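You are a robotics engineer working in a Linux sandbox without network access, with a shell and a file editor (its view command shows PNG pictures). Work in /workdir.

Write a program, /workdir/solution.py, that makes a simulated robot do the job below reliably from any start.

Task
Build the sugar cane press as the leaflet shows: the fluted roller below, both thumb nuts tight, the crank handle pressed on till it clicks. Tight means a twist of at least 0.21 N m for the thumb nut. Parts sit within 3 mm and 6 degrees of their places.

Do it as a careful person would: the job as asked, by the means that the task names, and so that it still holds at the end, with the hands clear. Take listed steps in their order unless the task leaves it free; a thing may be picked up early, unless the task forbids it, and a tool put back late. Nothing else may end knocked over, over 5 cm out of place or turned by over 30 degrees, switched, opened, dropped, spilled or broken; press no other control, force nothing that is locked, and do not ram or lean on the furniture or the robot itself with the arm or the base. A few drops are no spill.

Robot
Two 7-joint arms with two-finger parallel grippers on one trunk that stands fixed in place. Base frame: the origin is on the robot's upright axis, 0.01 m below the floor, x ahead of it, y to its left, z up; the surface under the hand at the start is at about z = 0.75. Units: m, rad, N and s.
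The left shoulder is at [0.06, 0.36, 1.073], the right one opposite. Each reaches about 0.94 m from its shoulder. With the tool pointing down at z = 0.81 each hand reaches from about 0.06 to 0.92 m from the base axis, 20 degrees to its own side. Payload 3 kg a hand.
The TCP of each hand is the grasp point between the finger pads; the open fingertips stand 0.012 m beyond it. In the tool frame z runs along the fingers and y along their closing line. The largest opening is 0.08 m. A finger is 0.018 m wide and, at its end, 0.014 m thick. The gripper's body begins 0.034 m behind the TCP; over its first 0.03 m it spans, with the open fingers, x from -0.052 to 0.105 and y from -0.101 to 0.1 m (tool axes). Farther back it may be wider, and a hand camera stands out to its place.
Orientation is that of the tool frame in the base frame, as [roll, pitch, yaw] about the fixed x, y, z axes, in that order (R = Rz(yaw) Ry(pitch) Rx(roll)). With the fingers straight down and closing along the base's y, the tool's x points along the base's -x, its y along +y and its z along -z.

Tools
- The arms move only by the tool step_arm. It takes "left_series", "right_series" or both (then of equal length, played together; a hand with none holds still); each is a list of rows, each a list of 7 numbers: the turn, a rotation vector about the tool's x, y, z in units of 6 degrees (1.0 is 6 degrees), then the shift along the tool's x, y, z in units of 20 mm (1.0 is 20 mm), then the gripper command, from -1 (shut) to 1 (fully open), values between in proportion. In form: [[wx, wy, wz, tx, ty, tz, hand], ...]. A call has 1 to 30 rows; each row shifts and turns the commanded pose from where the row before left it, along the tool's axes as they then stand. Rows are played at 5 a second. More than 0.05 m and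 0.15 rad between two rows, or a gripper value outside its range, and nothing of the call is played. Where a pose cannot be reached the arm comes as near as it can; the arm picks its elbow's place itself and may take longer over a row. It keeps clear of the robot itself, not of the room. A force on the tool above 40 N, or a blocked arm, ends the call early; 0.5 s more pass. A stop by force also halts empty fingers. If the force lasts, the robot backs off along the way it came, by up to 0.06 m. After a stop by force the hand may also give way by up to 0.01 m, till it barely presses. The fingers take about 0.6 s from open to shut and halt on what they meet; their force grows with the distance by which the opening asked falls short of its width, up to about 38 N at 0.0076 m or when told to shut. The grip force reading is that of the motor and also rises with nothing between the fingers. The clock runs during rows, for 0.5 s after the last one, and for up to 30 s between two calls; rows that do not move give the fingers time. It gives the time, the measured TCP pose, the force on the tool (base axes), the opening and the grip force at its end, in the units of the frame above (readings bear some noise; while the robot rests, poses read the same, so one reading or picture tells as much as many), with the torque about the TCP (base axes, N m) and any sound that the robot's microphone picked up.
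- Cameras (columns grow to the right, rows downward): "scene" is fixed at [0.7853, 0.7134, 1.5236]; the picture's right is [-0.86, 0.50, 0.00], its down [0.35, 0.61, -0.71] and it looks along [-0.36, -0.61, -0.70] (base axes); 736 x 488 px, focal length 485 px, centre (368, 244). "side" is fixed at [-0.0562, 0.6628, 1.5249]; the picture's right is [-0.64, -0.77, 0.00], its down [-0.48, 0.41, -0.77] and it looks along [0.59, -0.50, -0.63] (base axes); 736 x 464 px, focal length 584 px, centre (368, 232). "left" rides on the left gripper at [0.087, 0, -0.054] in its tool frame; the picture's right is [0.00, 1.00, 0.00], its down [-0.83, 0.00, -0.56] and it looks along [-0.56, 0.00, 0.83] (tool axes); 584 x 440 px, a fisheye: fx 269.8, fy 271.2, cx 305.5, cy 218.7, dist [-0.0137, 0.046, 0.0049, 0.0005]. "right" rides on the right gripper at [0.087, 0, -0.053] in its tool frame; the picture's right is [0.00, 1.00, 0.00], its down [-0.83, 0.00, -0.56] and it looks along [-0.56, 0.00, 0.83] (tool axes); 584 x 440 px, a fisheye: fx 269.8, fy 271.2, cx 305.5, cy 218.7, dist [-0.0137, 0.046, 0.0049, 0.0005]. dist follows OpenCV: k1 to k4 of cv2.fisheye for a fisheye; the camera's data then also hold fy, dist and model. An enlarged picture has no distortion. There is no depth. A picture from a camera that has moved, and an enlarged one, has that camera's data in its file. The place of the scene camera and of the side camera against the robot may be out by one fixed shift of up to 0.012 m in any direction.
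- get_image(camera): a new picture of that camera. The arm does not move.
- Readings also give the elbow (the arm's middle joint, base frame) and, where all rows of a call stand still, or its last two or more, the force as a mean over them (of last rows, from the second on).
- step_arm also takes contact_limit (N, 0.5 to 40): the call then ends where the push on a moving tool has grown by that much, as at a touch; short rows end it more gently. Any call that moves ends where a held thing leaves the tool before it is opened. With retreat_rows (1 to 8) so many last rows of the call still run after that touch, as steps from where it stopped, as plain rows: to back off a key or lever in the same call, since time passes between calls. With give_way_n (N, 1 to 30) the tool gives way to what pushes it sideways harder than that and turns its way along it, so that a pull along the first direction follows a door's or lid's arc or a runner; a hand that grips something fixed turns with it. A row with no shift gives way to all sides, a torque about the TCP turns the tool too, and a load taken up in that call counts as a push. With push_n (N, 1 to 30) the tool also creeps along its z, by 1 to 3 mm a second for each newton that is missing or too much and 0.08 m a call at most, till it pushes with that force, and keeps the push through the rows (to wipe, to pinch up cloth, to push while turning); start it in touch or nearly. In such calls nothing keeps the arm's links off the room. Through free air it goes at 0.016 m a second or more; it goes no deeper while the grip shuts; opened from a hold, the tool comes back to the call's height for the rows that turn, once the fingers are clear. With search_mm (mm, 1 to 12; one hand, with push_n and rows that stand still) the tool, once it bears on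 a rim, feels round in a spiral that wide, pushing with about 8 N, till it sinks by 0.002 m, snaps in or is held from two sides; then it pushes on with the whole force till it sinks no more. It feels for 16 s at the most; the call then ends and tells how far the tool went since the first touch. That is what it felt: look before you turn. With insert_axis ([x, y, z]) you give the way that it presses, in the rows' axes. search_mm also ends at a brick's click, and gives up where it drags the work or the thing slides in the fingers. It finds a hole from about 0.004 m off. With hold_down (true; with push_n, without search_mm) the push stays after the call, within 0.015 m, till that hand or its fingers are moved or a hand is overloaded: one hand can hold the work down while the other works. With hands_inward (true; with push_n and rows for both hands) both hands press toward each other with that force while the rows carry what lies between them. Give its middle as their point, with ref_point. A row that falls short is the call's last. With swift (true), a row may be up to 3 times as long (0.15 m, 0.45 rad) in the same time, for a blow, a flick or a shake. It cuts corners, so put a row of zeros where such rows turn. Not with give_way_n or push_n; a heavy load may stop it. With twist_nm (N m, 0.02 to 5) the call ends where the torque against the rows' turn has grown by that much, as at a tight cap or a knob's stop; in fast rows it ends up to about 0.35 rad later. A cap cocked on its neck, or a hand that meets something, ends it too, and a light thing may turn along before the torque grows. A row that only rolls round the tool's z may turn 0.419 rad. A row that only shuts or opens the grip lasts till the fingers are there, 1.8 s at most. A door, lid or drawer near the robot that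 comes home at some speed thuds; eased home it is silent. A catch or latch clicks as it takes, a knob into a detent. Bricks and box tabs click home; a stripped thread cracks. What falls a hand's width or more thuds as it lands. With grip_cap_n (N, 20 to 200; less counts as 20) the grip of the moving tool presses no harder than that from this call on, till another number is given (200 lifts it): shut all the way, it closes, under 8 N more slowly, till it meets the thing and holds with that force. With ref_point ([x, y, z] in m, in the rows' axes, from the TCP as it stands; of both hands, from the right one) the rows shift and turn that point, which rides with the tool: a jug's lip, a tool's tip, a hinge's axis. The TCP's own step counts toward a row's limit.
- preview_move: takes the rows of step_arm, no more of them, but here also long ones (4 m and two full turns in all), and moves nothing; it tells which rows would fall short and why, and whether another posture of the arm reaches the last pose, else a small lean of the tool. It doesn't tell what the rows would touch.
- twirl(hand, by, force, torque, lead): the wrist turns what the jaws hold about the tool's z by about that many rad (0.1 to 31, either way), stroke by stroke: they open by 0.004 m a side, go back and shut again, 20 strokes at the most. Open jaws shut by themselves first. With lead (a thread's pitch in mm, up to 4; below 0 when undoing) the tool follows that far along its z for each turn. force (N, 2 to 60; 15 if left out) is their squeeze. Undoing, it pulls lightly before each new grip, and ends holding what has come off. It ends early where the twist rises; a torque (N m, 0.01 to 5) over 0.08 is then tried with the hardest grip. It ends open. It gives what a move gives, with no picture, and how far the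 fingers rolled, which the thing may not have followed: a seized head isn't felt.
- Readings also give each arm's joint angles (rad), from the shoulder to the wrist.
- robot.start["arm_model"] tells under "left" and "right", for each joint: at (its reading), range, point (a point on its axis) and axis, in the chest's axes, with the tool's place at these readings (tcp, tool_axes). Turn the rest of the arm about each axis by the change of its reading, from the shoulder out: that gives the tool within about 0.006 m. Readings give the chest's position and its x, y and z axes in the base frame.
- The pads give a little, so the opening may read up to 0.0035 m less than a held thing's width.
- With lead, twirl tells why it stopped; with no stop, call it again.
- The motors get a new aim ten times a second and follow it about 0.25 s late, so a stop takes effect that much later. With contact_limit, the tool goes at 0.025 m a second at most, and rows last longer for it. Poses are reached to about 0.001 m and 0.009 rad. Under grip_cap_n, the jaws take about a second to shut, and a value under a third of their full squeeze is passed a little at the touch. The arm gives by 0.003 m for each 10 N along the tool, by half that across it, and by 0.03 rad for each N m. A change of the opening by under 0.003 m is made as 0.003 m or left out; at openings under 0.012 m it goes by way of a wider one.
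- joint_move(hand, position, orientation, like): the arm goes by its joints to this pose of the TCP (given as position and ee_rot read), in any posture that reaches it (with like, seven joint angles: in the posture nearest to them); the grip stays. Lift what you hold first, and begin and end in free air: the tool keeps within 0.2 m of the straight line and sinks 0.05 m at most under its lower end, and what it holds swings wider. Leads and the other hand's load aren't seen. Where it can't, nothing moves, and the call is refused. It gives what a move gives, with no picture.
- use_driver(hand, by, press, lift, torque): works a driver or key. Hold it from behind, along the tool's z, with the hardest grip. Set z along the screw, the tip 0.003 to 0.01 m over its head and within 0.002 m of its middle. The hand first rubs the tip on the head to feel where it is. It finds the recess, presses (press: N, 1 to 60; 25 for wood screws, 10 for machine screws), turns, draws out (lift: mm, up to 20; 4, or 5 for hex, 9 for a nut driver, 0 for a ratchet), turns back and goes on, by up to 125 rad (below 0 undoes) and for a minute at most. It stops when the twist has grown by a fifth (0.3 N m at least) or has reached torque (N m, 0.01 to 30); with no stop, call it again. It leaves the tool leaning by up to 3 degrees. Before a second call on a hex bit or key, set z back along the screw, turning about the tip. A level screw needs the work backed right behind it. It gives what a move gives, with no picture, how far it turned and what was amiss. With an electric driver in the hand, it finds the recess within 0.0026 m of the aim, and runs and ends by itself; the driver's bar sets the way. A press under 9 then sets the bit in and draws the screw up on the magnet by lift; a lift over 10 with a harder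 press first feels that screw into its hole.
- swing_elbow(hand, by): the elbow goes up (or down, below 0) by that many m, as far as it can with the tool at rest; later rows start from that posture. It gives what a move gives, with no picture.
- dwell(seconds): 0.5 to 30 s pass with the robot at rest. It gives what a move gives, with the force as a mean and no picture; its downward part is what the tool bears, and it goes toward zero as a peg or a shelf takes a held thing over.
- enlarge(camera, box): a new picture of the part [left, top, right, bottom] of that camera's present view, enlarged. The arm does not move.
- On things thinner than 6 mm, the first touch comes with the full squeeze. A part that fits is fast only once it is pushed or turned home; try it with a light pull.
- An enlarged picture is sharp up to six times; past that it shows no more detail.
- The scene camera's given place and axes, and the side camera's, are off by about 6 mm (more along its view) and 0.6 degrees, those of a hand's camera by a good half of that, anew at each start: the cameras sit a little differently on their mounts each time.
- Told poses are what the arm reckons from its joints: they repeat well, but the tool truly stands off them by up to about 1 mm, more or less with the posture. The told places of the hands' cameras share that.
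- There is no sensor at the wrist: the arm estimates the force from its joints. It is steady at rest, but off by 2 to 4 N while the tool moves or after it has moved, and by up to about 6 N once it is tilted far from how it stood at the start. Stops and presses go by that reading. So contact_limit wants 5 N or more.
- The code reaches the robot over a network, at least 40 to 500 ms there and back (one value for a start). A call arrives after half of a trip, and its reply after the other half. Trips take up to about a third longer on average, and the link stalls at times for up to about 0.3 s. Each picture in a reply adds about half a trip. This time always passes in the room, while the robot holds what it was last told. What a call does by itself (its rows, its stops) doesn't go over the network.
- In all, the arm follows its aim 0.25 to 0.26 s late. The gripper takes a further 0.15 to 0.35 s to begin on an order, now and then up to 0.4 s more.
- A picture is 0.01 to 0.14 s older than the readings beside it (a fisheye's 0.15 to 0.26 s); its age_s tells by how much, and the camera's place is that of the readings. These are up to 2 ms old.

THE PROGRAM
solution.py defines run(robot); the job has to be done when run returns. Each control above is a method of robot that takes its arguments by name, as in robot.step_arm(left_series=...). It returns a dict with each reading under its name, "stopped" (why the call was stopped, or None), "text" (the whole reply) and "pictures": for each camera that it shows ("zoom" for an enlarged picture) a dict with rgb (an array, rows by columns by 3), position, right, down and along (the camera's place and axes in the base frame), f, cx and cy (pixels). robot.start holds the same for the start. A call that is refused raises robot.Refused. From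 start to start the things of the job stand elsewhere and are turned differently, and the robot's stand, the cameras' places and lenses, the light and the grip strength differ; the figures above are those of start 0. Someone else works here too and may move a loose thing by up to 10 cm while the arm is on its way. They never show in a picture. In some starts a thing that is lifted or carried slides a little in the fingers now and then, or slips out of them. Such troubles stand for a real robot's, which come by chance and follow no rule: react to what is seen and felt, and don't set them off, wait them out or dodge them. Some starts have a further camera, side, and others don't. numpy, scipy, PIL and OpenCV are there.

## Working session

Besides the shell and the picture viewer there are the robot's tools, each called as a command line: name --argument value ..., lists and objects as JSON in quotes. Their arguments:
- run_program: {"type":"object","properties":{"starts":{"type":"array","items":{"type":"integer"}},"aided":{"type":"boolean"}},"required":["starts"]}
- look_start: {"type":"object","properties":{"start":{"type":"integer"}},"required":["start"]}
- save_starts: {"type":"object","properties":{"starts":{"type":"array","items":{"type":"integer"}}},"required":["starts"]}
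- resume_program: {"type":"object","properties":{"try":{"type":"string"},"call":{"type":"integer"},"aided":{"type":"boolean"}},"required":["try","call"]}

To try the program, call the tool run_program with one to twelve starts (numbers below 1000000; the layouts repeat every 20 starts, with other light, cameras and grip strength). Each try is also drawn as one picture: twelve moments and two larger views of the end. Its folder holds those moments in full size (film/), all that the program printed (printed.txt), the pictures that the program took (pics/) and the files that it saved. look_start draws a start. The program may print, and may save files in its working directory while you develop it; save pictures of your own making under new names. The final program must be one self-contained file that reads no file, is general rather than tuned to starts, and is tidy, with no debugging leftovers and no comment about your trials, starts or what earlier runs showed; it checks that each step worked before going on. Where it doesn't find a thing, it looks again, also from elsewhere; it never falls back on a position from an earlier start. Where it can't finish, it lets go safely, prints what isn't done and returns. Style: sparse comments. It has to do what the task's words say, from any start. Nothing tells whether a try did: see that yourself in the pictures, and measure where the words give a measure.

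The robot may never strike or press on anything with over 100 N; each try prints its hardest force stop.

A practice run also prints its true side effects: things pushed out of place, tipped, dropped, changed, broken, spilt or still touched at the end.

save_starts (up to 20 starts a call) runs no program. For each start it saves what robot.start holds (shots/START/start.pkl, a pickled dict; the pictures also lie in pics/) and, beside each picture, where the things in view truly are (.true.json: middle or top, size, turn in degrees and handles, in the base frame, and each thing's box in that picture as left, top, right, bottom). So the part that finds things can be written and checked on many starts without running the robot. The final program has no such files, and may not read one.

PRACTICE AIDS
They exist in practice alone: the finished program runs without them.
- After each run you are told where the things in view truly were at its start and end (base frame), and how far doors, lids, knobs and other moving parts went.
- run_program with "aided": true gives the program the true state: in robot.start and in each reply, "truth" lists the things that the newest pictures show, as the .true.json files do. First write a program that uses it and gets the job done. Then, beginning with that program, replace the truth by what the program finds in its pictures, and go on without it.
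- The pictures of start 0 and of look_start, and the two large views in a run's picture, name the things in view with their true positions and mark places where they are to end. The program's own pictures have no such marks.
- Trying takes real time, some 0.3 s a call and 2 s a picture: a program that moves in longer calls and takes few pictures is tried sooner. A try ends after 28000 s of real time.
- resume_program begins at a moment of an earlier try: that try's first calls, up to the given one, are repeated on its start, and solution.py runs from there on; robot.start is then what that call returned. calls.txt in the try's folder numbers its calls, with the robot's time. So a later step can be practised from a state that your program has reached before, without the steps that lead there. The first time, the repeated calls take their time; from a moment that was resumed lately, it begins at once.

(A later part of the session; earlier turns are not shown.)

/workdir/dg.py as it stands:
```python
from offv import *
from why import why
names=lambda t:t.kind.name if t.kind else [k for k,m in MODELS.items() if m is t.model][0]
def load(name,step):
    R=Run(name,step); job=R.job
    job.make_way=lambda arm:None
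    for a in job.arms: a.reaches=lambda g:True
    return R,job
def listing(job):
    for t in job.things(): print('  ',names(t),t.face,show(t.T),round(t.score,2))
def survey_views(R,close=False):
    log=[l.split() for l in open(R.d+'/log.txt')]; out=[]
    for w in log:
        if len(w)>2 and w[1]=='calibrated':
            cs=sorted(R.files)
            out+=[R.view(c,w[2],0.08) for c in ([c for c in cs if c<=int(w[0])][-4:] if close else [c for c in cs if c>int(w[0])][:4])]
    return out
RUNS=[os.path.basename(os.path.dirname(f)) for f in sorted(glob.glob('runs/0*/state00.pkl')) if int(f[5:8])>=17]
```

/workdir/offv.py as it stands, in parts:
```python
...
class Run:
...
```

run_program --starts '[120,121,123,124,127,128,133,135,136,138]' --aided true

```text
start 120: the program ran to its end; ended at 2467 s after 1411 calls; force stops 0; side effects: cp spacer on the floor; picture: runs/030_start120/film.png
truly, at the start (base frame, m): juice pan middle [0.348, 0.279, 0.764], turned 4.0 degrees; fluted roller middle [0.557, -0.274, 0.781], turned -180.0 degrees; smooth roller middle [0.639, -0.247, 0.781], turned -177.0 degrees; tall block middle [0.331, 0.085, 0.776], turned -156.0 degrees; short block middle [0.356, 0.153, 0.761], turned 25.0 degrees; tall block middle [0.438, 0.405, 0.776], turned 157.0 degrees; short block middle [0.528, 0.49, 0.761], turned 61.0 degrees; top bridge middle [0.559, 0.25, 0.763], turned 171.0 degrees; feed plate middle [0.539, 0.38, 0.806], turned -105.0 degrees; thumb nut middle [0.428, -0.368, 0.76], turned -51.0 degrees; thumb nut middle [0.545, -0.143, 0.76], turned -168.0 degrees; crank handle middle [0.415, -0.225, 0.762], turned 25.0 degrees; roller rest middle [0.597, -0.252, 0.756], turned -84.0 degrees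; cane press leaflet middle [0.826, -0.058, 0.882], turned -84.0 degrees; plate rest middle [0.539, 0.38, 0.762], turned -105.0 degrees
truly, at the end (base frame, m): juice pan middle [0.515, 0.004, 0.772], turned -85.0 degrees; fluted roller middle [0.569, -0.02, 0.808], turned -86.0 degrees; smooth roller middle [0.639, -0.247, 0.781], turned -174.0 degrees; tall block middle [0.593, 0.37, 0.021], turned -167.0 degrees; short block middle [0.356, 0.153, 0.761], turned 25.0 degrees; tall block middle [0.508, 0.071, 0.856], turned 94.0 degrees; short block middle [0.528, 0.49, 0.761], turned 61.0 degrees; top bridge middle [0.559, 0.25, 0.763], turned 171.0 degrees; feed plate middle [0.539, 0.38, 0.806], turned -105.0 degrees; thumb nut middle [0.428, -0.368, 0.76], turned -51.0 degrees; thumb nut middle [0.545, -0.143, 0.76], turned -168.0 degrees; crank handle middle [0.415, -0.225, 0.762], turned 25.0 degrees; roller rest middle [0.597, -0.252, 0.756], turned -84.0 degrees; cane press leaflet middle [0.826, -0.058, 0.882], turned -84.0 degrees
Trying again: test drop.
Trying again: no juice pan is in sight.
Trying again: no juice pan is in sight.
Trying again: test drop.
Trying again: no fluted roller is in sight.
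Trying again: no fluted roller is in sight.
Trying again: no fluted roller is in sight.
Trying again: the tall block isn't in its seat.
Trying again: no tall block is in sight.
Trying again: no tall block is in sight.
Trying again: no tall block is in sight.
Trying again: no tall block is in sight.
EXC no tall block is in sight

start 121: the program ran to its end; ended at 1878 s after 1146 calls; force stops 0; side effects: none; picture: runs/030_start121/film.png
truly, at the start (base frame, m): juice pan middle [0.428, 0.194, 0.745], turned -123.0 degrees; fluted roller middle [0.44, -0.473, 0.763], turned 173.0 degrees; smooth roller middle [0.524, -0.456, 0.763], turned 177.0 degrees; tall block middle [0.496, -0.034, 0.758], turned 161.0 degrees; short block middle [0.393, -0.152, 0.743], turned 20.0 degrees; tall block middle [0.348, 0.053, 0.758], turned 178.0 degrees; short block middle [0.428, -0.023, 0.743], turned -120.0 degrees; top bridge middle [0.651, -0.082, 0.744], turned -77.0 degrees; feed plate middle [0.681, 0.129, 0.787], turned -118.0 degrees; thumb nut middle [0.42, -0.094, 0.741], turned 167.0 degrees; thumb nut middle [0.372, -0.267, 0.741], turned -144.0 degrees; crank handle middle [0.308, -0.542, 0.743], turned -23.0 degrees; cane press leaflet middle [0.818, -0.248, 0.864], turned -90.0 degrees; roller rest middle [0.482, -0.456, 0.738], turned -90.0 degrees; plate rest middle [0.681, 0.129, 0.743], turned -118.0 degrees; palm knob middle [0.472, 0.48, 0.749], turned -95.0 degrees
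truly, at the end (base frame, m): juice pan middle [0.523, -0.214, 0.753], turned 86.0 degrees; fluted roller middle [0.569, -0.342, 0.759], turned 123.0 degrees; smooth roller middle [0.524, -0.456, 0.763], turned 179.0 degrees; tall block middle [0.527, -0.151, 0.838], turned 85.0 degrees; short block middle [0.394, -0.151, 0.743], turned 19.0 degrees; tall block middle [0.36, -0.171, 0.761], turned 115.0 degrees; short block middle [0.428, -0.023, 0.743], turned -120.0 degrees; top bridge middle [0.651, -0.082, 0.744], turned -77.0 degrees; feed plate middle [0.681, 0.129, 0.787], turned -118.0 degrees; thumb nut middle [0.42, -0.094, 0.741], turned 167.0 degrees; thumb nut middle [0.372, -0.267, 0.741], turned -144.0 degrees; crank handle middle [0.308, -0.542, 0.743], turned -23.0 degrees; plate rest middle [0.681, 0.129, 0.743], turned -118.0 degrees
Trying again: test drop.
Trying again: test drop.
Trying again: no fluted roller is in sight.
Trying again: no fluted roller is in sight.
Trying again: no fluted roller is in sight.
Trying again: test drop.
Trying again: test drop.
Trying again: no tall block is in sight.
Trying again: no tall block is in sight.
Trying again: no tall block is in sight.
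EXC no tall block is in sight

start 123: the program ran to its end; ended at 3825 s after 1967 calls; force stops 0; side effects: none; picture: runs/030_start123/film.png
truly, at the start (base frame, m): juice pan middle [0.476, 0.138, 0.758], turned 35.0 degrees; fluted roller middle [0.55, -0.503, 0.775], turned 171.0 degrees; smooth roller middle [0.635, -0.49, 0.775], turned 174.0 degrees; tall block middle [0.686, -0.157, 0.77], turned 22.0 degrees; short block middle [0.702, -0.078, 0.755], turned -66.0 degrees; tall block middle [0.538, -0.067, 0.77], turned -168.0 degrees; short block middle [0.476, -0.074, 0.755], turned 49.0 degrees; top bridge middle [0.636, 0.015, 0.757], turned -4.0 degrees; feed plate middle [0.635, 0.182, 0.8], turned -108.0 degrees; thumb nut middle [0.406, -0.086, 0.754], turned -43.0 degrees; thumb nut middle [0.389, -0.362, 0.754], turned 80.0 degrees; crank handle middle [0.434, -0.615, 0.756], turned -41.0 degrees; roller rest middle [0.593, -0.488, 0.75], turned -93.0 degrees; plate rest middle [0.635, 0.182, 0.756], turned -108.0 degrees; cane press leaflet middle [0.811, -0.384, 0.876], turned -95.0 degrees
truly, at the end (base frame, m): juice pan middle [0.383, -0.154, 0.758], turned 95.0 degrees; fluted roller middle [0.531, -0.209, 0.876], turned 176.0 degrees; smooth roller middle [0.645, -0.436, 0.768], turned 116.0 degrees; tall block middle [0.525, -0.292, 0.85], turned 86.0 degrees; short block middle [0.606, -0.105, 0.755], turned -116.0 degrees; tall block middle [0.534, -0.161, 0.85], turned -94.0 degrees; short block middle [0.534, -0.163, 0.888], turned 86.0 degrees; top bridge middle [0.53, -0.227, 0.914], turned -94.0 degrees; feed plate middle [0.635, 0.182, 0.8], turned -108.0 degrees; thumb nut middle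 [0.434, 0.022, 0.756], turned -22.0 degrees; thumb nut middle [0.389, -0.362, 0.754], turned 80.0 degrees; crank handle middle [0.434, -0.615, 0.756], turned -41.0 degrees; plate rest middle [0.635, 0.182, 0.756], turned -108.0 degrees; palm knob middle [0.469, 0.469, 0.761], turned -94.0 degrees
Trying again: test drop.
Trying again: no juice pan is in sight.
Trying again: no juice pan is in sight.
Trying again: no juice pan is in sight.
Trying again: test drop.
Trying again: the fluted roller can't be taken as it seems to lie.
Trying again: the fluted roller can't be taken as it seems to lie.
Trying again: the fluted roller can't be taken as it seems to lie.
Trying again: test drop.
Trying again: test drop.
Trying again: test drop.
Trying again: test drop.
Trying again: the short block isn't where it was seen.
Trying again: no short block is in sight.
Trying again: no short block is in sight.
Trying again: no short block is in sight.
Trying again: no short block is in sight.
Trying again: test drop.
Trying again: the thumb nut isn't where it was seen.
Trying again: the thumb nut isn't where it was seen.
Trying again: the thumb nut isn't where it was seen.
Trying again: no room to take the thumb nut this way.
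EXC test drop

start 124: the program ran to its end; ended at 3974 s after 2059 calls; force stops 0; side effects: none; picture: runs/030_start124/film.png
truly, at the start (base frame, m): juice pan middle [0.37, 0.241, 0.762], turned 83.0 degrees; fluted roller middle [0.495, -0.385, 0.78], turned 172.0 degrees; smooth roller middle [0.579, -0.369, 0.78], turned 175.0 degrees; tall block middle [0.516, 0.17, 0.775], turned -94.0 degrees; short block middle [0.271, 0.001, 0.76], turned 56.0 degrees; tall block middle [0.386, -0.024, 0.775], turned -36.0 degrees; short block middle [0.338, -0.155, 0.76], turned -133.0 degrees; top bridge middle [0.457, 0.062, 0.761], turned 11.0 degrees; feed plate middle [0.501, 0.249, 0.804], turned -66.0 degrees; thumb nut middle [0.617, -0.258, 0.758], turned -167.0 degrees; thumb nut middle [0.387, -0.282, 0.758], turned 81.0 degrees; crank handle middle [0.398, -0.403, 0.76], turned -4.0 degrees; cane press leaflet middle [0.799, -0.215, 0.881], turned -86.0 degrees; roller rest middle [0.537, -0.368, 0.755], turned -92.0 degrees; plate rest middle [0.501, 0.249, 0.76], turned -66.0 degrees
truly, at the end (base frame, m): juice pan middle [0.453, 0.067, 0.77], turned -101.0 degrees; fluted roller middle [0.605, -0.218, 0.772], turned 166.0 degrees; smooth roller middle [0.59, -0.365, 0.78], turned -12.0 degrees; tall block middle [0.492, -0.066, 0.855], turned 91.0 degrees; short block middle [0.271, 0.001, 0.76], turned 56.0 degrees; tall block middle [0.319, 0.06, 0.759], turned 84.0 degrees; short block middle [0.338, -0.155, 0.76], turned -133.0 degrees; top bridge middle [0.457, 0.065, 0.761], turned 9.0 degrees; feed plate middle [0.501, 0.249, 0.804], turned -66.0 degrees; thumb nut middle [0.635, -0.288, 0.762], turned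 -150.0 degrees; thumb nut middle [0.387, -0.282, 0.758], turned 81.0 degrees; crank handle middle [0.398, -0.403, 0.76], turned -4.0 degrees; plate rest middle [0.501, 0.249, 0.76], turned -66.0 degrees
Trying again: test drop.
Trying again: the juice pan isn't where it was seen.
Trying again: the juice pan isn't where it was seen.
Trying again: the juice pan isn't where it was seen.
Trying again: test drop.
Trying again: no fluted roller is in sight.
Trying again: the fluted roller can't be taken as it seems to lie.
Trying again: no fluted roller is in sight.
Trying again: test drop.
Trying again: test drop.
Trying again: the tall block isn't where it was seen.
Trying again: the tall block isn't where it was seen.
Trying again: the tall block isn't where it was seen.
EXC the tall block isn't where it was seen

start 127: the program ran to its end; ended at 2202 s after 1145 calls; force stops 4, the hardest at 73 N; side effects: cp spacer is still touched; picture: runs/030_start127/film.png
truly, at the start (base frame, m): juice pan middle [0.379, 0.14, 0.753], turned 35.0 degrees; fluted roller middle [0.505, -0.412, 0.77], turned 173.0 degrees; smooth roller middle [0.589, -0.395, 0.77], turned 177.0 degrees; tall block middle [0.376, -0.126, 0.765], turned 64.0 degrees; short block middle [0.381, -0.212, 0.75], turned -133.0 degrees; tall block middle [0.598, 0.033, 0.765], turned 16.0 degrees; short block middle [0.391, -0.023, 0.75], turned 9.0 degrees; top bridge middle [0.57, 0.121, 0.752], turned 178.0 degrees; feed plate middle [0.555, 0.228, 0.795], turned -103.0 degrees; thumb nut middle [0.652, -0.141, 0.749], turned 157.0 degrees; thumb nut middle [0.406, -0.512, 0.749], turned -163.0 degrees; crank handle middle [0.363, -0.426, 0.751], turned 20.0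 degrees; roller rest middle [0.547, -0.395, 0.745], turned -91.0 degrees; plate rest middle [0.555, 0.228, 0.751], turned -103.0 degrees; cane press leaflet middle [0.791, 0.002, 0.871], turned -85.0 degrees
truly, at the end (base frame, m): juice pan middle [0.619, -0.023, 0.76], turned 87.0 degrees; fluted roller middle [0.621, -0.185, 0.77], turned 76.0 degrees; smooth roller middle [0.589, -0.395, 0.77], turned 179.0 degrees; tall block middle [0.519, -0.061, 0.845], turned 94.0 degrees; short block middle [0.381, -0.212, 0.75], turned -133.0 degrees; tall block middle [0.639, 0.033, 0.778], turned -119.0 degrees; short block middle [0.382, -0.026, 0.75], turned 21.0 degrees; top bridge middle [0.57, 0.121, 0.752], turned 178.0 degrees; feed plate middle [0.555, 0.228, 0.795], turned -103.0 degrees; thumb nut middle [0.652, -0.141, 0.749], turned 157.0 degrees; thumb nut middle [0.406, -0.512, 0.749], turned -163.0 degrees; crank handle middle [0.363, -0.426, 0.751], turned 20.0 degrees; cane press leaflet middle [0.791, 0.002, 0.871], turned -85.0 degrees; plate rest middle [0.555, 0.228, 0.751], turned -103.0 degrees; roller rest middle [0.547, -0.395, 0.745], turned -91.0 degrees
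Trying again: test drop.
Trying again: no juice pan is in sight.
Trying again: no juice pan is in sight.
Trying again: no juice pan is in sight.
Trying again: test drop.
Trying again: no fluted roller is in sight.
Trying again: no fluted roller is in sight.
Trying again: no fluted roller is in sight.
Trying again: test drop.
Trying again: test drop.
Trying again: a hand isn't free.
Trying again: a hand isn't free.
Trying again: a hand isn't free.
EXC a hand isn't free

start 128: the program ran to its end; ended at 2555 s after 1331 calls; force stops 0; side effects: none; picture: runs/030_start128/film.png
truly, at the start (base frame, m): juice pan middle [0.409, -0.016, 0.76], turned -31.0 degrees; fluted roller middle [0.595, -0.415, 0.778], turned -159.0 degrees; smooth roller middle [0.662, -0.361, 0.778], turned -156.0 degrees; tall block middle [0.438, 0.3, 0.773], turned 88.0 degrees; short block middle [0.76, 0.089, 0.758], turned 178.0 degrees; tall block middle [0.437, 0.168, 0.773], turned 175.0 degrees; short block middle [0.706, 0.27, 0.758], turned 48.0 degrees; top bridge middle [0.592, 0.119, 0.759], turned 18.0 degrees; feed plate middle [0.566, 0.272, 0.802], turned -91.0 degrees; thumb nut middle [0.598, -0.223, 0.756], turned -39.0 degrees; thumb nut middle [0.407, -0.451, 0.756], turned 5.0 degrees; crank handle middle [0.421, -0.338, 0.758], turned 31.0 degrees; cane press leaflet middle [0.913, -0.134, 0.879], turned -86.0 degrees; plate rest middle [0.566, 0.272, 0.758], turned -91.0 degrees; roller rest middle [0.624, -0.38, 0.753], turned -63.0 degrees
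truly, at the end (base frame, m): juice pan middle [0.512, -0.117, 0.774], turned -84.0 degrees; fluted roller middle [0.59, -0.13, 0.826], turned 2.0 degrees; smooth roller middle [0.59, -0.112, 0.879], turned -177.0 degrees; tall block middle [0.593, -0.177, 0.853], turned -88.0 degrees; short block middle [0.593, -0.177, 0.891], turned 93.0 degrees; tall block middle [0.587, -0.047, 0.853], turned 92.0 degrees; short block middle [0.587, -0.047, 0.891], turned 92.0 degrees; top bridge middle [0.681, 0.054, 0.761], turned -41.0 degrees; feed plate middle [0.566, 0.272, 0.802], turned -91.0 degrees; thumb nut middle [0.598, -0.223, 0.756], turned -39.0 degrees; thumb nut middle [0.407, -0.451, 0.756], turned 5.0 degrees; crank handle middle [0.421, -0.338, 0.758], turned 31.0 degrees; plate rest middle [0.566, 0.272, 0.758], turned -91.0 degrees
Trying again: test drop.
Trying again: no juice pan is in sight.
Trying again: no juice pan is in sight.
Trying again: no juice pan is in sight.
Trying again: test drop.
Trying again: the fluted roller isn't where it was seen.
Trying again: test drop.
Trying again: test drop.
Trying again: the tall block isn't where it was seen.
Trying again: the tall block isn't where it was seen.
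Trying again: test drop.
Trying again: no smooth roller is in sight.
Trying again: test drop.
Trying again: test drop.
Trying again: test drop.
Trying again: no top bridge is in sight.
Trying again: no top bridge is in sight.
Trying again: no top bridge is in sight.
EXC no top bridge is in sight

start 133: the program ran to its end; ended at 1514 s after 898 calls; force stops 0; side effects: none; picture: runs/030_start133/film.png
truly, at the start (base frame, m): juice pan middle [0.431, 0.267, 0.747], turned 100.0 degrees; fluted roller middle [0.518, -0.309, 0.764], turned 149.0 degrees; smooth roller middle [0.601, -0.329, 0.764], turned 152.0 degrees; tall block middle [0.385, 0.072, 0.759], turned -129.0 degrees; short block middle [0.308, -0.124, 0.745], turned -70.0 degrees; tall block middle [0.402, 0.168, 0.759], turned -34.0 degrees; short block middle [0.693, 0.028, 0.745], turned -13.0 degrees; top bridge middle [0.578, 0.112, 0.746], turned 97.0 degrees; feed plate middle [0.628, 0.293, 0.789], turned -84.0 degrees; thumb nut middle [0.375, -0.078, 0.743], turned 168.0 degrees; thumb nut middle [0.463, 0.082, 0.743], turned 43.0 degrees; crank handle middle [0.435, -0.48, 0.745], turned -40.0 degrees; plate rest middle [0.628, 0.293, 0.745], turned -84.0 degrees; roller rest middle [0.563, -0.311, 0.739], turned -115.0 degrees; cane press leaflet middle [0.807, -0.146, 0.865], turned -98.0 degrees
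truly, at the end (base frame, m): juice pan middle [0.517, -0.085, 0.755], turned 83.0 degrees; fluted roller middle [0.515, -0.097, 0.812], turned 174.0 degrees; smooth roller middle [0.517, -0.081, 0.865], turned -6.0 degrees; tall block middle [0.51, -0.145, 0.839], turned -96.0 degrees; short block middle [0.524, -0.016, 0.878], turned 85.0 degrees; tall block middle [0.524, -0.016, 0.839], turned 84.0 degrees; short block middle [0.51, -0.146, 0.878], turned -96.0 degrees; top bridge middle [0.701, -0.035, 0.746], turned 85.0 degrees; feed plate middle [0.628, 0.293, 0.789], turned -84.0 degrees; thumb nut middle [0.375, -0.078, 0.743], turned 168.0 degrees; thumb nut middle [0.463, 0.082, 0.743], turned 43.0 degrees; crank handle middle [0.435, -0.48, 0.745], turned -40.0 degrees; plate rest middle [0.628, 0.293, 0.745], turned -84.0 degrees
Trying again: test drop.
Trying again: test drop.
Trying again: test drop.
Trying again: test drop.
Trying again: the tall block isn't where it was seen.
Trying again: test drop.
Trying again: test drop.
Trying again: test drop.
Trying again: test drop.
Trying again: no top bridge is in sight.
Trying again: no top bridge is in sight.
Trying again: no top bridge is in sight.
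EXC no top bridge is in sight

start 135: the program ran to its end; ended at 3198 s after 1712 calls; force stops 0; side effects: none; picture: runs/030_start135/film.png
truly, at the start (base frame, m): juice pan middle [0.706, 0.112, 0.749], turned -51.0 degrees; fluted roller middle [0.395, -0.41, 0.767], turned 176.0 degrees; smooth roller middle [0.478, -0.389, 0.767], turned 179.0 degrees; tall block middle [0.521, 0.003, 0.762], turned 85.0 degrees; short block middle [0.3, -0.242, 0.747], turned 51.0 degrees; tall block middle [0.349, -0.037, 0.762], turned 74.0 degrees; short block middle [0.4, 0.018, 0.747], turned 64.0 degrees; top bridge middle [0.435, 0.082, 0.748], turned -1.0 degrees; feed plate middle [0.42, 0.225, 0.791], turned -119.0 degrees; thumb nut middle [0.453, -0.038, 0.745], turned 169.0 degrees; thumb nut middle [0.6, -0.299, 0.745], turned 153.0 degrees; crank handle middle [0.29, -0.372, 0.747], turned 0.0 degrees; cane press leaflet middle [0.768, -0.215, 0.868], turned -94.0 degrees; plate rest middle [0.42, 0.225, 0.747], turned -119.0 degrees; roller rest middle [0.436, -0.391, 0.742], turned -88.0 degrees
truly, at the end (base frame, m): juice pan middle [0.654, 0.161, 0.749], turned -135.0 degrees; fluted roller middle [0.618, -0.306, 0.759], turned -178.0 degrees; smooth roller middle [0.507, -0.256, 0.768], turned 156.0 degrees; tall block middle [0.457, -0.238, 0.842], turned 87.0 degrees; short block middle [0.465, -0.107, 0.88], turned -94.0 degrees; tall block middle [0.465, -0.108, 0.842], turned -94.0 degrees; short block middle [0.457, -0.237, 0.88], turned -94.0 degrees; top bridge middle [0.526, -0.039, 0.755], turned -66.0 degrees; feed plate middle [0.42, 0.225, 0.791], turned -119.0 degrees; thumb nut middle [0.453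, -0.038, 0.745], turned 169.0 degrees; thumb nut middle [0.654, -0.284, 0.746], turned 106.0 degrees; crank handle middle [0.29, -0.372, 0.747], turned 0.0 degrees; cane press leaflet middle [0.768, -0.215, 0.868], turned -94.0 degrees; roller rest middle [0.436, -0.391, 0.742], turned -88.0 degrees
Trying again: test drop.
Trying again: no juice pan is in sight.
Trying again: no juice pan is in sight.
Trying again: no juice pan is in sight.
Trying again: test drop.
Trying again: the fluted roller can't be taken as it seems to lie.
Trying again: the fluted roller can't be taken as it seems to lie.
Trying again: the fluted roller can't be taken as it seems to lie.
Trying again: test drop.
Trying again: test drop.
Trying again: test drop.
Trying again: the smooth roller can't be taken as it seems to lie.
Trying again: the smooth roller can't be taken as it seems to lie.
Trying again: no smooth roller is in sight.
Trying again: test drop.
Trying again: test drop.
Trying again: test drop.
Trying again: no top bridge is in sight.
Trying again: no top bridge is in sight.
Trying again: no top bridge is in sight.
EXC no top bridge is in sight

start 136: the program ran to its end; ended at 1383 s after 786 calls; force stops 1, the hardest at 42 N; side effects: none; picture: runs/030_start136/film.png
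truly, at the start (base frame, m): juice pan middle [0.631, 0.268, 0.75], turned -23.0 degrees; fluted roller middle [0.789, -0.462, 0.768], turned -171.0 degrees; smooth roller middle [0.866, -0.424, 0.768], turned -168.0 degrees; tall block middle [0.546, -0.054, 0.762], turned 15.0 degrees; short block middle [0.575, 0.129, 0.748], turned -25.0 degrees; tall block middle [0.867, -0.124, 0.762], turned 85.0 degrees; short block middle [0.581, -0.292, 0.748], turned -73.0 degrees; top bridge middle [0.851, 0.038, 0.749], turned -22.0 degrees; feed plate middle [0.683, 0.117, 0.792], turned -77.0 degrees; thumb nut middle [0.549, -0.172, 0.746], turned 45.0 degrees; thumb nut middle [0.515, -0.392, 0.746], turned 106.0 degrees; crank handle middle [0.601, -0.415, 0.748], turned -19.0 degrees; plate rest middle [0.683, 0.117, 0.748], turned -77.0 degrees; roller rest middle [0.825, -0.434, 0.743], turned -75.0 degrees
truly, at the end (base frame, m): 
Trying again: test drop.
Trying again: a hand isn't free.
Trying again: test drop.
Trying again: no fluted roller is in sight.
Trying again: no fluted roller is in sight.
Trying again: the fluted roller isn't where it was seen.
Trying again: test drop.
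Trying again: the right hand didn't arrive (stopped in row 21 (right hand): the held thing left the tool; the commanded pose is now the measured one).
Trying again: test drop.
Trying again: the right hand didn't arrive (stopped in row 4 (right hand): the held thing left the tool; the commanded pose is now the measured one).
Trying again: the tall block can't be taken as it seems to lie.
Trying again: the tall block can't be taken as it seems to lie.
EXC the tall block can't be taken as it seems to lie

start 138: the program ran to its end; ended at 2954 s after 1609 calls; force stops 0; side effects: none; picture: runs/030_start138/film.png
truly, at the start (base frame, m): juice pan middle [0.35, 0.264, 0.764], turned -142.0 degrees; fluted roller middle [0.48, -0.483, 0.782], turned -169.0 degrees; smooth roller middle [0.556, -0.442, 0.782], turned -166.0 degrees; tall block middle [0.351, 0.034, 0.776], turned -147.0 degrees; short block middle [0.321, -0.03, 0.762], turned -73.0 degrees; tall block middle [0.381, -0.176, 0.776], turned 113.0 degrees; short block middle [0.332, -0.301, 0.762], turned 112.0 degrees; top bridge middle [0.518, 0.038, 0.763], turned 41.0 degrees; feed plate middle [0.507, 0.177, 0.806], turned -69.0 degrees; thumb nut middle [0.298, -0.356, 0.76], turned 94.0 degrees; thumb nut middle [0.666, -0.221, 0.76], turned 5.0 degrees; crank handle middle [0.342, -0.492, 0.762], turned 0.0 degrees; roller rest middle [0.516, -0.454, 0.757], turned -73.0 degrees
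truly, at the end (base frame, m): juice pan middle [0.404, 0.102, 0.764], turned 136.0 degrees; fluted roller middle [0.315, -0.386, 0.774], turned 1.0 degrees; smooth roller middle [0.556, -0.442, 0.782], turned 18.0 degrees; tall block middle [0.356, 0.004, 0.769], turned 125.0 degrees; short block middle [0.321, -0.031, 0.762], turned -73.0 degrees; tall block middle [0.504, -0.125, 0.856], turned 93.0 degrees; short block middle [0.288, -0.298, 0.762], turned 88.0 degrees; top bridge middle [0.518, 0.038, 0.763], turned 41.0 degrees; feed plate middle [0.507, 0.177, 0.806], turned -69.0 degrees; thumb nut middle [0.278, -0.356, 0.76], turned 106.0 degrees; thumb nut middle [0.666, -0.221, 0.76], turned 5.0 degrees; crank handle middle [0.333, -0.496, 0.762], turned 9.0 degrees; plate rest middle [0.507, 0.177, 0.762], turned -69.0 degrees
Trying again: test drop.
Trying again: no juice pan is in sight.
Trying again: no juice pan is in sight.
Trying again: no juice pan is in sight.
Trying again: test drop.
Trying again: the fluted roller can't be taken as it seems to lie.
Trying again: no fluted roller is in sight.
Trying again: no fluted roller is in sight.
Trying again: test drop.
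Trying again: the tall block isn't where it was seen.
Trying again: test drop.
Trying again: the tall block isn't where it was seen.
Trying again: the tall block isn't where it was seen.
Trying again: the tall block isn't where it was seen.
EXC the tall block isn't where it was seen
```

```bash
cd /workdir && for s in 120 121 123 124 127 128 133 135 136 138; do echo "== $s"; awk '/STEP/{if(l)print l; l=$3" "$4} /CHAOS/{l=l" @"$1" "$3"/"$4} /TRUE/{$1="";$2="";$3="";$4=""; if($0!~/ 65, 106|-65, 106| 65, 14|-65, 14/) l=l" |"$0} /SETBACK/{n++; l=l"."} /FAILED/{l=l" FAILED"} END{print l}' runs/030_start$s/log.txt | tr -s ' ' | cut -c1-200; done
```

```text
== 120
0 juice @65 6/20. | (-73, 214, 19) [ 1. 38.] -39 tilt 4..
1 fluted @422 20/27. | (54, -30, 58) [ 14. 101.] -91 tilt 78.... FAILED
2 tall @864 15/19 | (111, 358, -727) [-739. -717.] -172 tilt 90 | (-43, 404, 27) [ 1. 54.] 152 tilt 0.
3 tall..... FAILED
== 121
0 juice @67 18/30. | (11, 187, 19) [-0. 37.] 130 tilt 3
1 fluted @225 20/29. | (58, -121, 28) [-15. 71.] 128 tilt 100.... FAILED
2 tall @581 14/31. | (-4, 226, 27) [ 1. 54.] -164 tilt 0 | (-198, 252, 28) [ 1. 54.] 183 tilt 0
3 tall @705 14/33. | (-1, 66, 107) [ 80. 133.] 90 tilt 0 | (-165, 31, 30) [-0. 60.] 120 tilt 59.... FAILED
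== 123
0 juice @66 24/31. | (-139, 71, 18) [ 0. 37.] 105 tilt 3.... FAILED
1 fluted @588 10/26. | (92, -129, 24) [-7. 54.] -25 tilt 90.... FAILED
2 tall @899 3/22. | (152, 81, 26) [-0. 53.] 26 tilt 0 | (-14, 149, 26) [-0. 53.] 162 tilt 0
3 tall @962 10/30. | (172, -120, 19) [ 0. 38.] -3 tilt 90
4 smooth @1153 15/30. | (130, -201, 24) [-7. 55.] 120 tilt 90
5 short @1203 11/20. | (16, 263, 20) [ 8. 31.] 150 tilt 180 | (-64, 149, 11) [ 0. 23.] 53 tilt 0.
6 short..... FAILED
7 top @1785 5/26. | (105, 192, 13) [ 0. 26.] -1 tilt 0
8 thumb.... @1966 9/32. FAILED @note("CHAOS", len(route),/show(transfer.T));
== 124
0 juice @65 21/30. | (-37, 211, 21) [ 8. 36.] -105 tilt 180.... FAILED
1 fluted @690 12/26. | (112, -88, 24) [-4. 53.] 165 tilt 90.... FAILED
2 tall @1249 8/15. | (-98, 271, 27) [-0. 53.] -113 tilt 0 | (-131, 32, 11) [-0. 22.] -117 tilt 90
3 tall @1439 12/24. | (0, 66, 107) [ 80. 133.] 90 tilt 0 | (-171, 194, 11) [-0. 22.] 83 tilt 90.... FAILED
== 127
0 juice @65 20/29. | (25, 138, 19) [ 1. 38.] 109 tilt 5.... FAILED
1 fluted @531 21/29. | (95, -65, 32) [-2. 66.] 72 tilt 90.... FAILED
2 tall @1004 11/33. | (-180, 114, 20) [ 1. 39.] -27 tilt 90 | (126, 152, 12) [ 1. 23.] -113 tilt 90
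3 tall @1108 15/24. | (1, 65, 107) [ 81. 134.] 90 tilt 0 | (125, 154, 34) [22. 46.] -107 tilt 91.... FAILED
== 128
0 juice @64 21/28. | (-78, -1, 27) [-1. 54.] -86 tilt 11.... FAILED
1 fluted @438 6/26. | (1, -319, 34) [-1. 70.] 60 tilt 95.
2 tall @613 8/33. | (-58, 282, 18) [-1. 37.] 34 tilt 90 | (-142, 284, 26) [-1. 52.] 173 tilt 0
3 tall @678 20/28. | (-64, 298, 47) [25. 69.] 32 tilt 83 | (0, 66, 107) [ 80. 133.] 89 tilt 0..
4 smooth @810 8/27.. | (124, -142, 24) [-6. 54.] -140 tilt 90
5 short @884 16/28. | (177, 193, 11) [-1. 23.] 176 tilt 0 | (75, 165, 11) [-1. 23.] 90 tilt 0
6 short @938 4/26. | (145, 135, 11) [-1. 23.] -171 tilt 0 | (-1, 64, 144) [132. 156.] 90 tilt 0
7 top @991 14/23. | (99, 161, 15) [-13. 43.] -44 tilt 139.... FAILED
== 133
0 juice @65 4/30. | (-124, 339, 18) [ 2. 33.] 106 tilt 1
1 fluted @112 7/24. | (127, -132, 24) [-6. 53.] 130 tilt 90
2 tall @174 1/19. | (-152, 151, 25) [-0. 53.] -137 tilt 0 | (-141, 234, 26) [-0. 53.] -28 tilt 0
3 tall @242 4/30. | (-166, 166, 30) [ 5. 58.] -140 tilt 1.
4 smooth @354 7/22. | (108, -138, 24) [-1. 49.] -13 tilt 90
5 short @418 4/24. | (-175, -73, 12) [ 0. 23.] -64 tilt 0 | (163, 128, 12) [ 0. 23.] -7 tilt 0
6 short @483 18/27. | (-21, 217, 12) [-0. 23.] 69 tilt 0
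7 top @574 22/28. | (178, 65, 13) [-0. 26.] 91 tilt 180.... FAILED
== 135
0 juice @65 19/29. | (75, 223, 18) [-1. 37.] -170 tilt 6.... FAILED
1 fluted @582 10/28. | (102, -182, 24) [-10. 57.] -175 tilt 90.... FAILED
2 tall @661 8/34. | (-6, 173, 26) [-1. 52.] 101 tilt 0 | (-139, 162, 26) [-1. 52.] 16 tilt 0
3 tall @723 12/25. | (-8, 165, 34) [ 5. 63.] 93 tilt 8
4 smooth @829 12/25. | (50, -80, 32) [ 4. 59.] 159 tilt 90.... FAILED
5 short @1205 28/38. | (-72, 137, 11) [-1. 23.] -139 tilt 0 | (-72, 187, 11) [-1. 23.] 67 tilt 0
6 short @1268 11/28. | (0, 66, 144) [132. 156.] -91 tilt 0 | (-149, 67, 11) [-1. 23.] 91 tilt 0
7 top @1322 23/36. | (57, 137, 20) [-1. 38.] -63 tilt 4.... FAILED
== 136
0 juice @65 6/13. | (-67, 429, 17) [-0. 33.] -25 tilt 2.
1 fluted @114 19/27. | (-47, -196, 24) [-9. 57.] -165 tilt 90.... FAILED
2 tall @601 19/26. | (-100, 308, 12) [-0. 22.] -7 tilt 90 | (144, 36, 26) [-0. 53.] 83 tilt 0.
3 tall @721 29/41..... FAILED
== 138
0 juice @65 15/40. | (-107, 274, 42) [ 1. 84.] 137 tilt 26.... FAILED
1 fluted @625 10/22. | (-201, -185, 24) [ 1. 48.] -2 tilt 90.... FAILED
2 tall @1301 3/21. | (-159, 220, 27) [ 0. 53.] -157 tilt 0 | (-131, 18, 35) [ 7. 61.] 107 tilt 3.
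3 tall @1466 3/28. | (-140, 202, 20) [ 1. 39.] 122 tilt 90 | (1, 66, 107) [ 81. 134.] 90 tilt 0.... FAILED
```

```bash
cd /workdir && cat tile.py; cat > m1.py <<'E'
from dg import *
ims=[]
for s,c in [(120,65),(121,225),(121,705),(123,66),(123,588),(123,1203),(124,690),(124,1439),(127,65),(127,531),(127,1108),(128,64),(135,65),(135,582),(135,829),(135,1322),(136,114),(136,721),(138,625),(138,1466)]:
    R=Run('030_start%d'%s); k=[x for x in sorted(R.files) if x>c][1]
    im=cv2.imread(R.files[k])[::-1,::-1]; im=cv2.resize(im,(320,320),interpolation=cv2.INTER_AREA)
    cv2.putText(im,'%d@%d'%(s,c),(4,16),0,0.55,(255,255,0),2); ims.append(im)
cv2.imwrite('pics/m1.png',np.vstack([np.hstack(ims[i:i+5]) for i in range(0,20,5)]))
E
python3 m1.py
```

```text
import sys,cv2,numpy as np
def tile(files,out,cols,size=None,rot=False):
    ims=[cv2.imread(f) if isinstance(f,str) else f for f in files]
    if rot: ims=[i[::-1,::-1] for i in ims]
    if size: ims=[cv2.resize(i,(size,int(size*i.shape[0]/i.shape[1])),interpolation=cv2.INTER_AREA) for i in ims]
    h=max(i.shape[0] for i in ims); w=max(i.shape[1] for i in ims)
    rows=(len(ims)+cols-1)//cols
    M=np.zeros((rows*h,cols*w,3),np.uint8)
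    for k,i in enumerate(ims): M[k//cols*h:k//cols*h+i.shape[0],k%cols*w:k%cols*w+i.shape[1]]=i
    cv2.imwrite(out,M)
if __name__=='__main__':
    tile(sys.argv[5:],sys.argv[1],int(sys.argv[2]),int(sys.argv[3]),int(sys.argv[4]))
```

View /workdir/pics/m1.png

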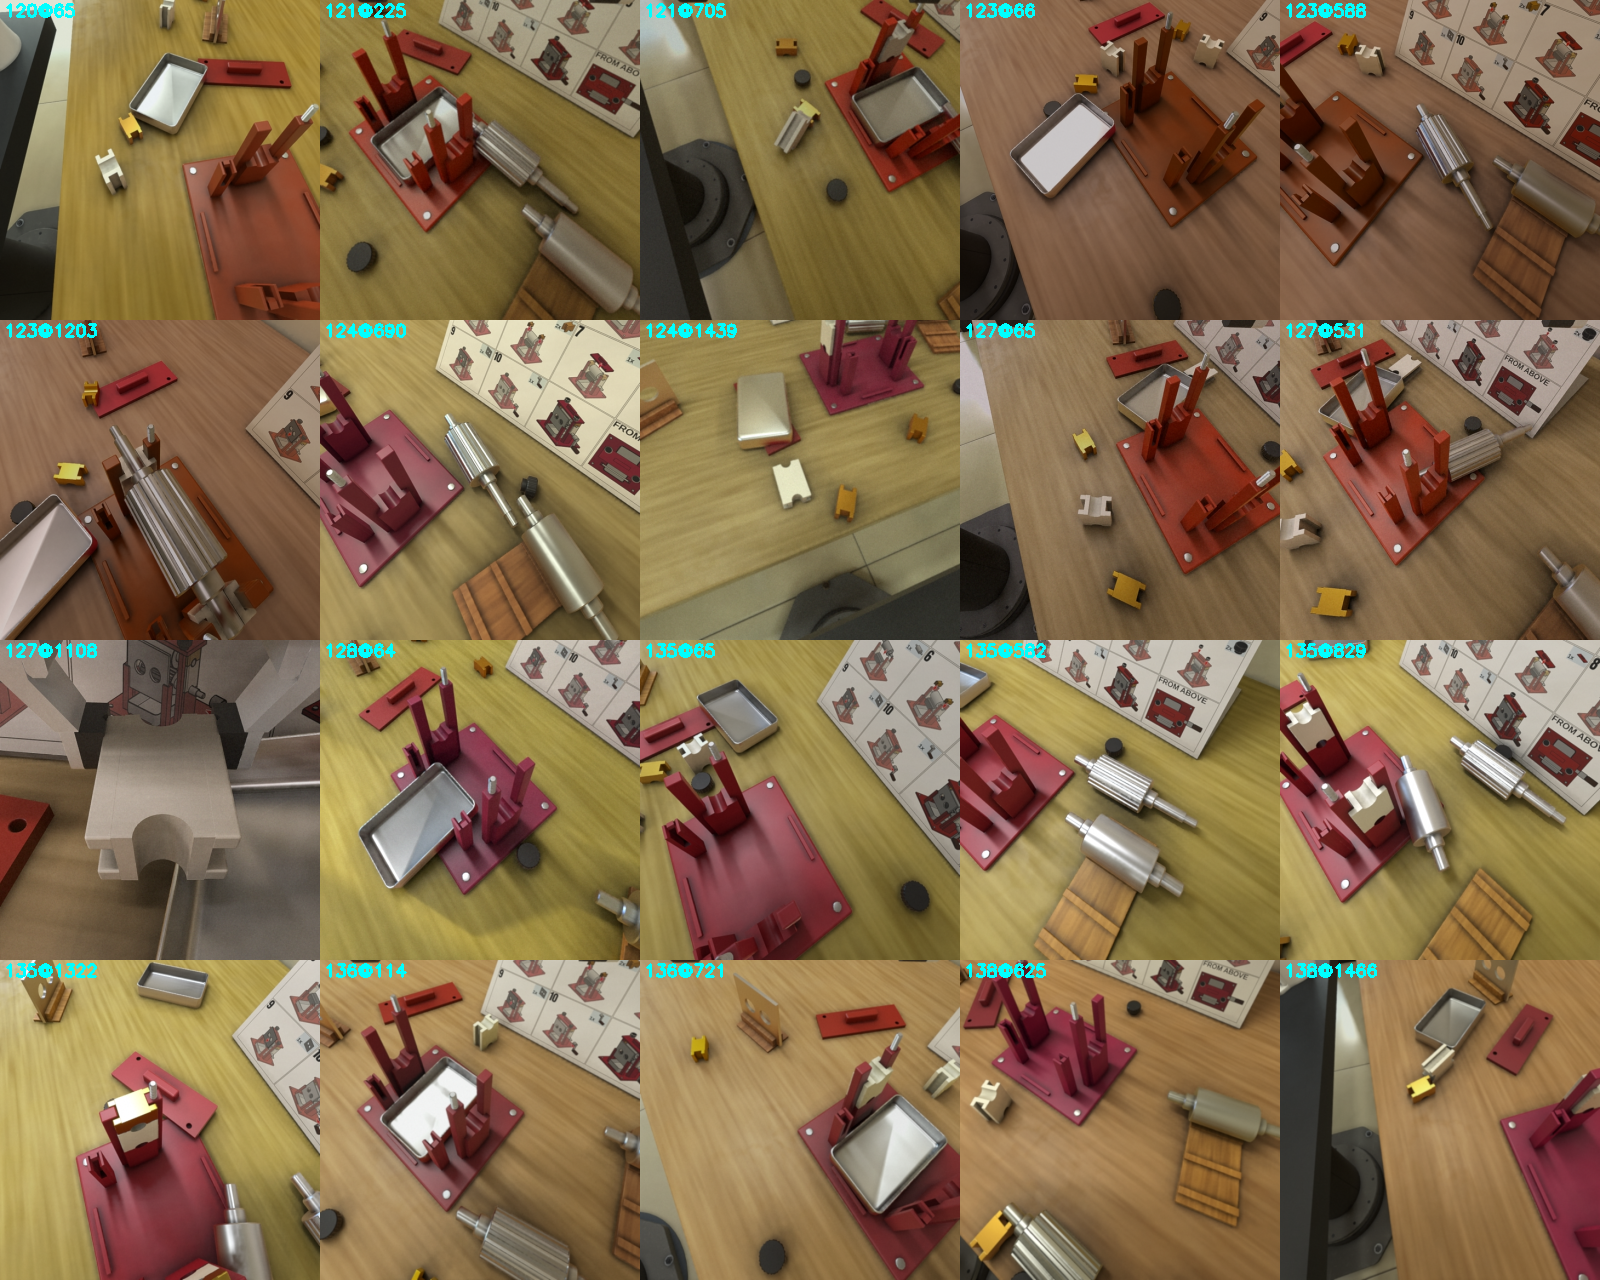

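```bash
cd /workdir && sh_(){ echo "== $1"; awk -v a=$2 -v n=$3 '$1>=a && c++<n' runs/030_start$1/log.txt | grep -v TRUE | tr -s ' ' | cut -c1-150; }; sh_ 123 588 9; sh_ 124 690 9; sh_ 124 1439 22; sh_ 136 114 12; sh_ 136 721 12;  sh_ 138 625 8; sh_ 127 1108 12
```

```text
== 123
 588 CHAOS 10 26 [ 630.7 -327.8 879.6 0. 0.2 -3.9]
 589 SETBACK test drop
 597 found short block 0 [476.4 -74.2 744.2 0. -0. 139.2] 0.79 2 old
 597 found short block 0 [702.1 -78.7 744.3 0. 0. 24.1] 0.76 1 
 597 found fluted roller 1 [ 620.8 -348.5 767.1 0. -0. -29.1] 0.74 1 
 597 found top bridge 0 [636.1 14.8 744.9 0. -0. 86.3] 0.4 1 old
 603 found short block 0 [702.3 -78.1 744.4 0. -0. 24. ] 0.82 2 
 603 found short block 0 [476.4 -74.2 744.2 0. -0. 139.2] 0.79 1 old
== 124
 690 CHAOS 12 26 [ 614.6 -194.6 883.6 0. 0.1 -1.6]
 691 SETBACK test drop
 699 found smooth roller 0 [ 591.1 -365.3 780. 0. 0. 165.8] 0.72 1 
 699 found fluted roller 1 [ 609.3 -201.3 772. 0. -0. -13.8] 0.72 1 
 705 found smooth roller 0 [ 590.6 -365.5 780.4 -0. 0. 165.8] 0.75 1 
 711 found fluted roller 0 [ 605.6 -206.1 779.1 0. -0. -13.6] 0.55 1 old
 717 found crank handle 0 [ 374.9 -368. 759.9 0. 0. -2.8] 0.77 1 
 742 found thumb nut 0 [ 387.2 -282.3 747.9 -0. -0. 4.8] 0.9 2 
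== 124
1439 CHAOS 12 24 [353.3 57.9 807.8 39. 0.6 -71.9]
1440 SETBACK test drop
1448 found tall block 1 [293.4 59.5 760.2 69.3 69.2 69.2] 0.89 1 
1448 found thumb nut 0 [ 387.4 -283.1 748.3 0. -0. 11.2] 0.87 2 old
1448 found thumb nut 2 [ 630.4 -279.6 762. 87.8 23.1 23.1] 0.55 1 old
1454 found tall block 1 [293.3 59.5 760. 69.3 69.1 69.2] 0.89 1 
1460 found short block 0 [271.5 0.5 748.7 -0. -0. 146.6] 0.78 2 
1460 found short block 0 [ 339. -156. 748.4 0. 0. 137. ] 0.76 1 
1469 found thumb nut 0 [ 387.4 -283.1 748.3 0. -0. 11.2] 0.87 2 old
1469 found thumb nut 2 [ 630.4 -279.6 762. 87.8 23.1 23.1] 0.4 1 old
1494 found thumb nut 0 [ 386.9 -282.3 748. -0. -0. -1.3] 0.86 2 
1494 found tall block 1 [293.4 59.7 759.4 69.4 69. 69. ] 0.77 1 
1500 found tall block 1 [293. 59.3 760.3 69.3 69.1 69.2] 0.91 1 
1528 found thumb nut 0 [ 386.5 -282.4 748.5 -0. 0. -0.8] 0.82 2 
1534 found tall block 1 [293.4 59.4 759.9 69.4 69.1 69. ] 0.9 1 
1540 found feed plate 0 [501.6 249. 754.8 -0. 0. 24.1] 0.79 1 
1569 found thumb nut 0 [ 387.7 -282.9 748.1 0. -0. 2.5] 0.89 2 
1569 found thumb nut 2 [ 630.6 -279.4 761.7 87.8 23.5 23.5] 0.77 1 
1577 found thumb nut 0 [ 387.7 -282.9 748.1 0. -0. 2.5] 0.89 2 old
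1577 found thumb nut 2 [ 630.3 -279.8 762.5 87.8 23.6 23.6] 0.69 1 
== 136
 114 SOUND heard thud
 114 CHAOS 19 27 [ 772.6 -188.1 935.8 -0.4 -0.1 7. ]
 115 SETBACK test drop
 129 found thumb nut 0 [ 549.7 -170.9 735.7 -0. 0. -0.9] 0.95 2 
 129 found thumb nut 0 [ 515.9 -391.9 735.1 -0. -0. 6.3] 0.87 1 old
 154 found fluted roller 1 [ 680.1 -344.8 759.7 0. 0. 17.5] 0.72 1 
 161 found fluted roller 1 [ 679.1 -344.3 759.7 -0. 0. 17.4] 0.76 1 
 186 found smooth roller 0 [ 866.4 -423.5 767.4 0. 0. 15.2] 0.78 1 
 193 found smooth roller 0 [ 866.1 -423.1 767.4 -0. 0. 15. ] 0.84 1 
 205 found short block 0 [ 581.4 -291.1 736. 0. -0. 17.3] 0.77 2 
 205 found short block 0 [575.4 131.1 735.9 0. 0. 65.3] 0.76 1 old
== 136
 721 STOP step_arm stopped in row 29 (right hand): the force on the tool passed its limit at 42 N (the readings are from after the stop); the commande
 721 CHAOS 29 41 [658.6 -40.1 784.6 13.1 -7. 63.4]
 722 SETBACK test drop
 730 found tall block 0 [ 863.1 -130.9 736.8 0. 0. 0.3] 0.83 1 
 736 found tall block 0 [ 863. -131.8 736.6 0. -0.1 0.4] 0.83 1 
 736 plan right face None cost 1.74 width 0.022 [ 863. -132. 785. 0. -14. 0. 0.] [ 726. -228. 864. -1. 14. 0. 182.]
 739 sighted 0.86 [-0.15 -0.31 -0.41 -0.04 -0.04 -0.04]
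 741 sighted 0.87 [ 0.14 -0.15 -0.18 -0.03 -0.06 -0.02]
 745 gripped [-0.72 0.02 0.54 0.05 0.17 -0.07] width 21.8 34.0
 746 carry 34 [77, 126, 138, 133, 144, 96, 95, 73, 124, 221, 243, 234]
 747 STOP step_arm stopped in row 4 (right hand): the held thing left the tool; the commanded pose is now the measured one
 747 SETBACK the right hand didn't arrive (stopped in row 4 (right hand): the held thing left the tool; the commanded pose is now the measured one)
== 138
 625 SOUND heard thud
 625 CHAOS 10 22 [ 493.1 -301.8 968.5 0.3 0.1 14.1]
 626 SETBACK test drop
 634 found fluted roller 0 [ 317.4 -367.7 780.6 0. -0. 1.2] 0.81 1 
 634 found tall block 0 [ 379.6 -175.9 749.5 0. 0. 23. ] 0.74 2 
 634 found tall block 0 [338. 21.8 749.6 -0. -0. 115.8] 0.74 1 old
 634 found top bridge 0 [518.6 37. 749.5 0. 0. 130.5] 0.4 1 old
== 127
1108 CHAOS 15 24 [369.4 64.1 770.7 49. 93. 93. ]
1109 SETBACK test drop
1110 carry 20 [32, 32, 40, 40, 40, 44, 54]
1113 in hand 0.87 [-0.24 -0.02 -1.06 0.74 0.75 0.07] 0.87 [-0.25 -0.02 -1.05 0.75 0.75 0.07]
1123 STOP step_arm stopped in row 4 (right hand): the force on the tool passed its limit at 42 N (the readings are from after the stop); the commanded
1123 SETBACK a hand isn't free
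1124 carry 10 [33, 53, 53, 37]
1126 in hand 0.81 [ 0.54 -0.18 -0.23 0.47 0.45 0.02] 0.81 [ 0.54 -0.18 -0.23 0.47 0.45 0.02]
1129 STOP step_arm stopped in row 3 (right hand): the force on the tool passed its limit at 73 N (the readings are from after the stop); the commanded
1129 SETBACK a hand isn't free
```

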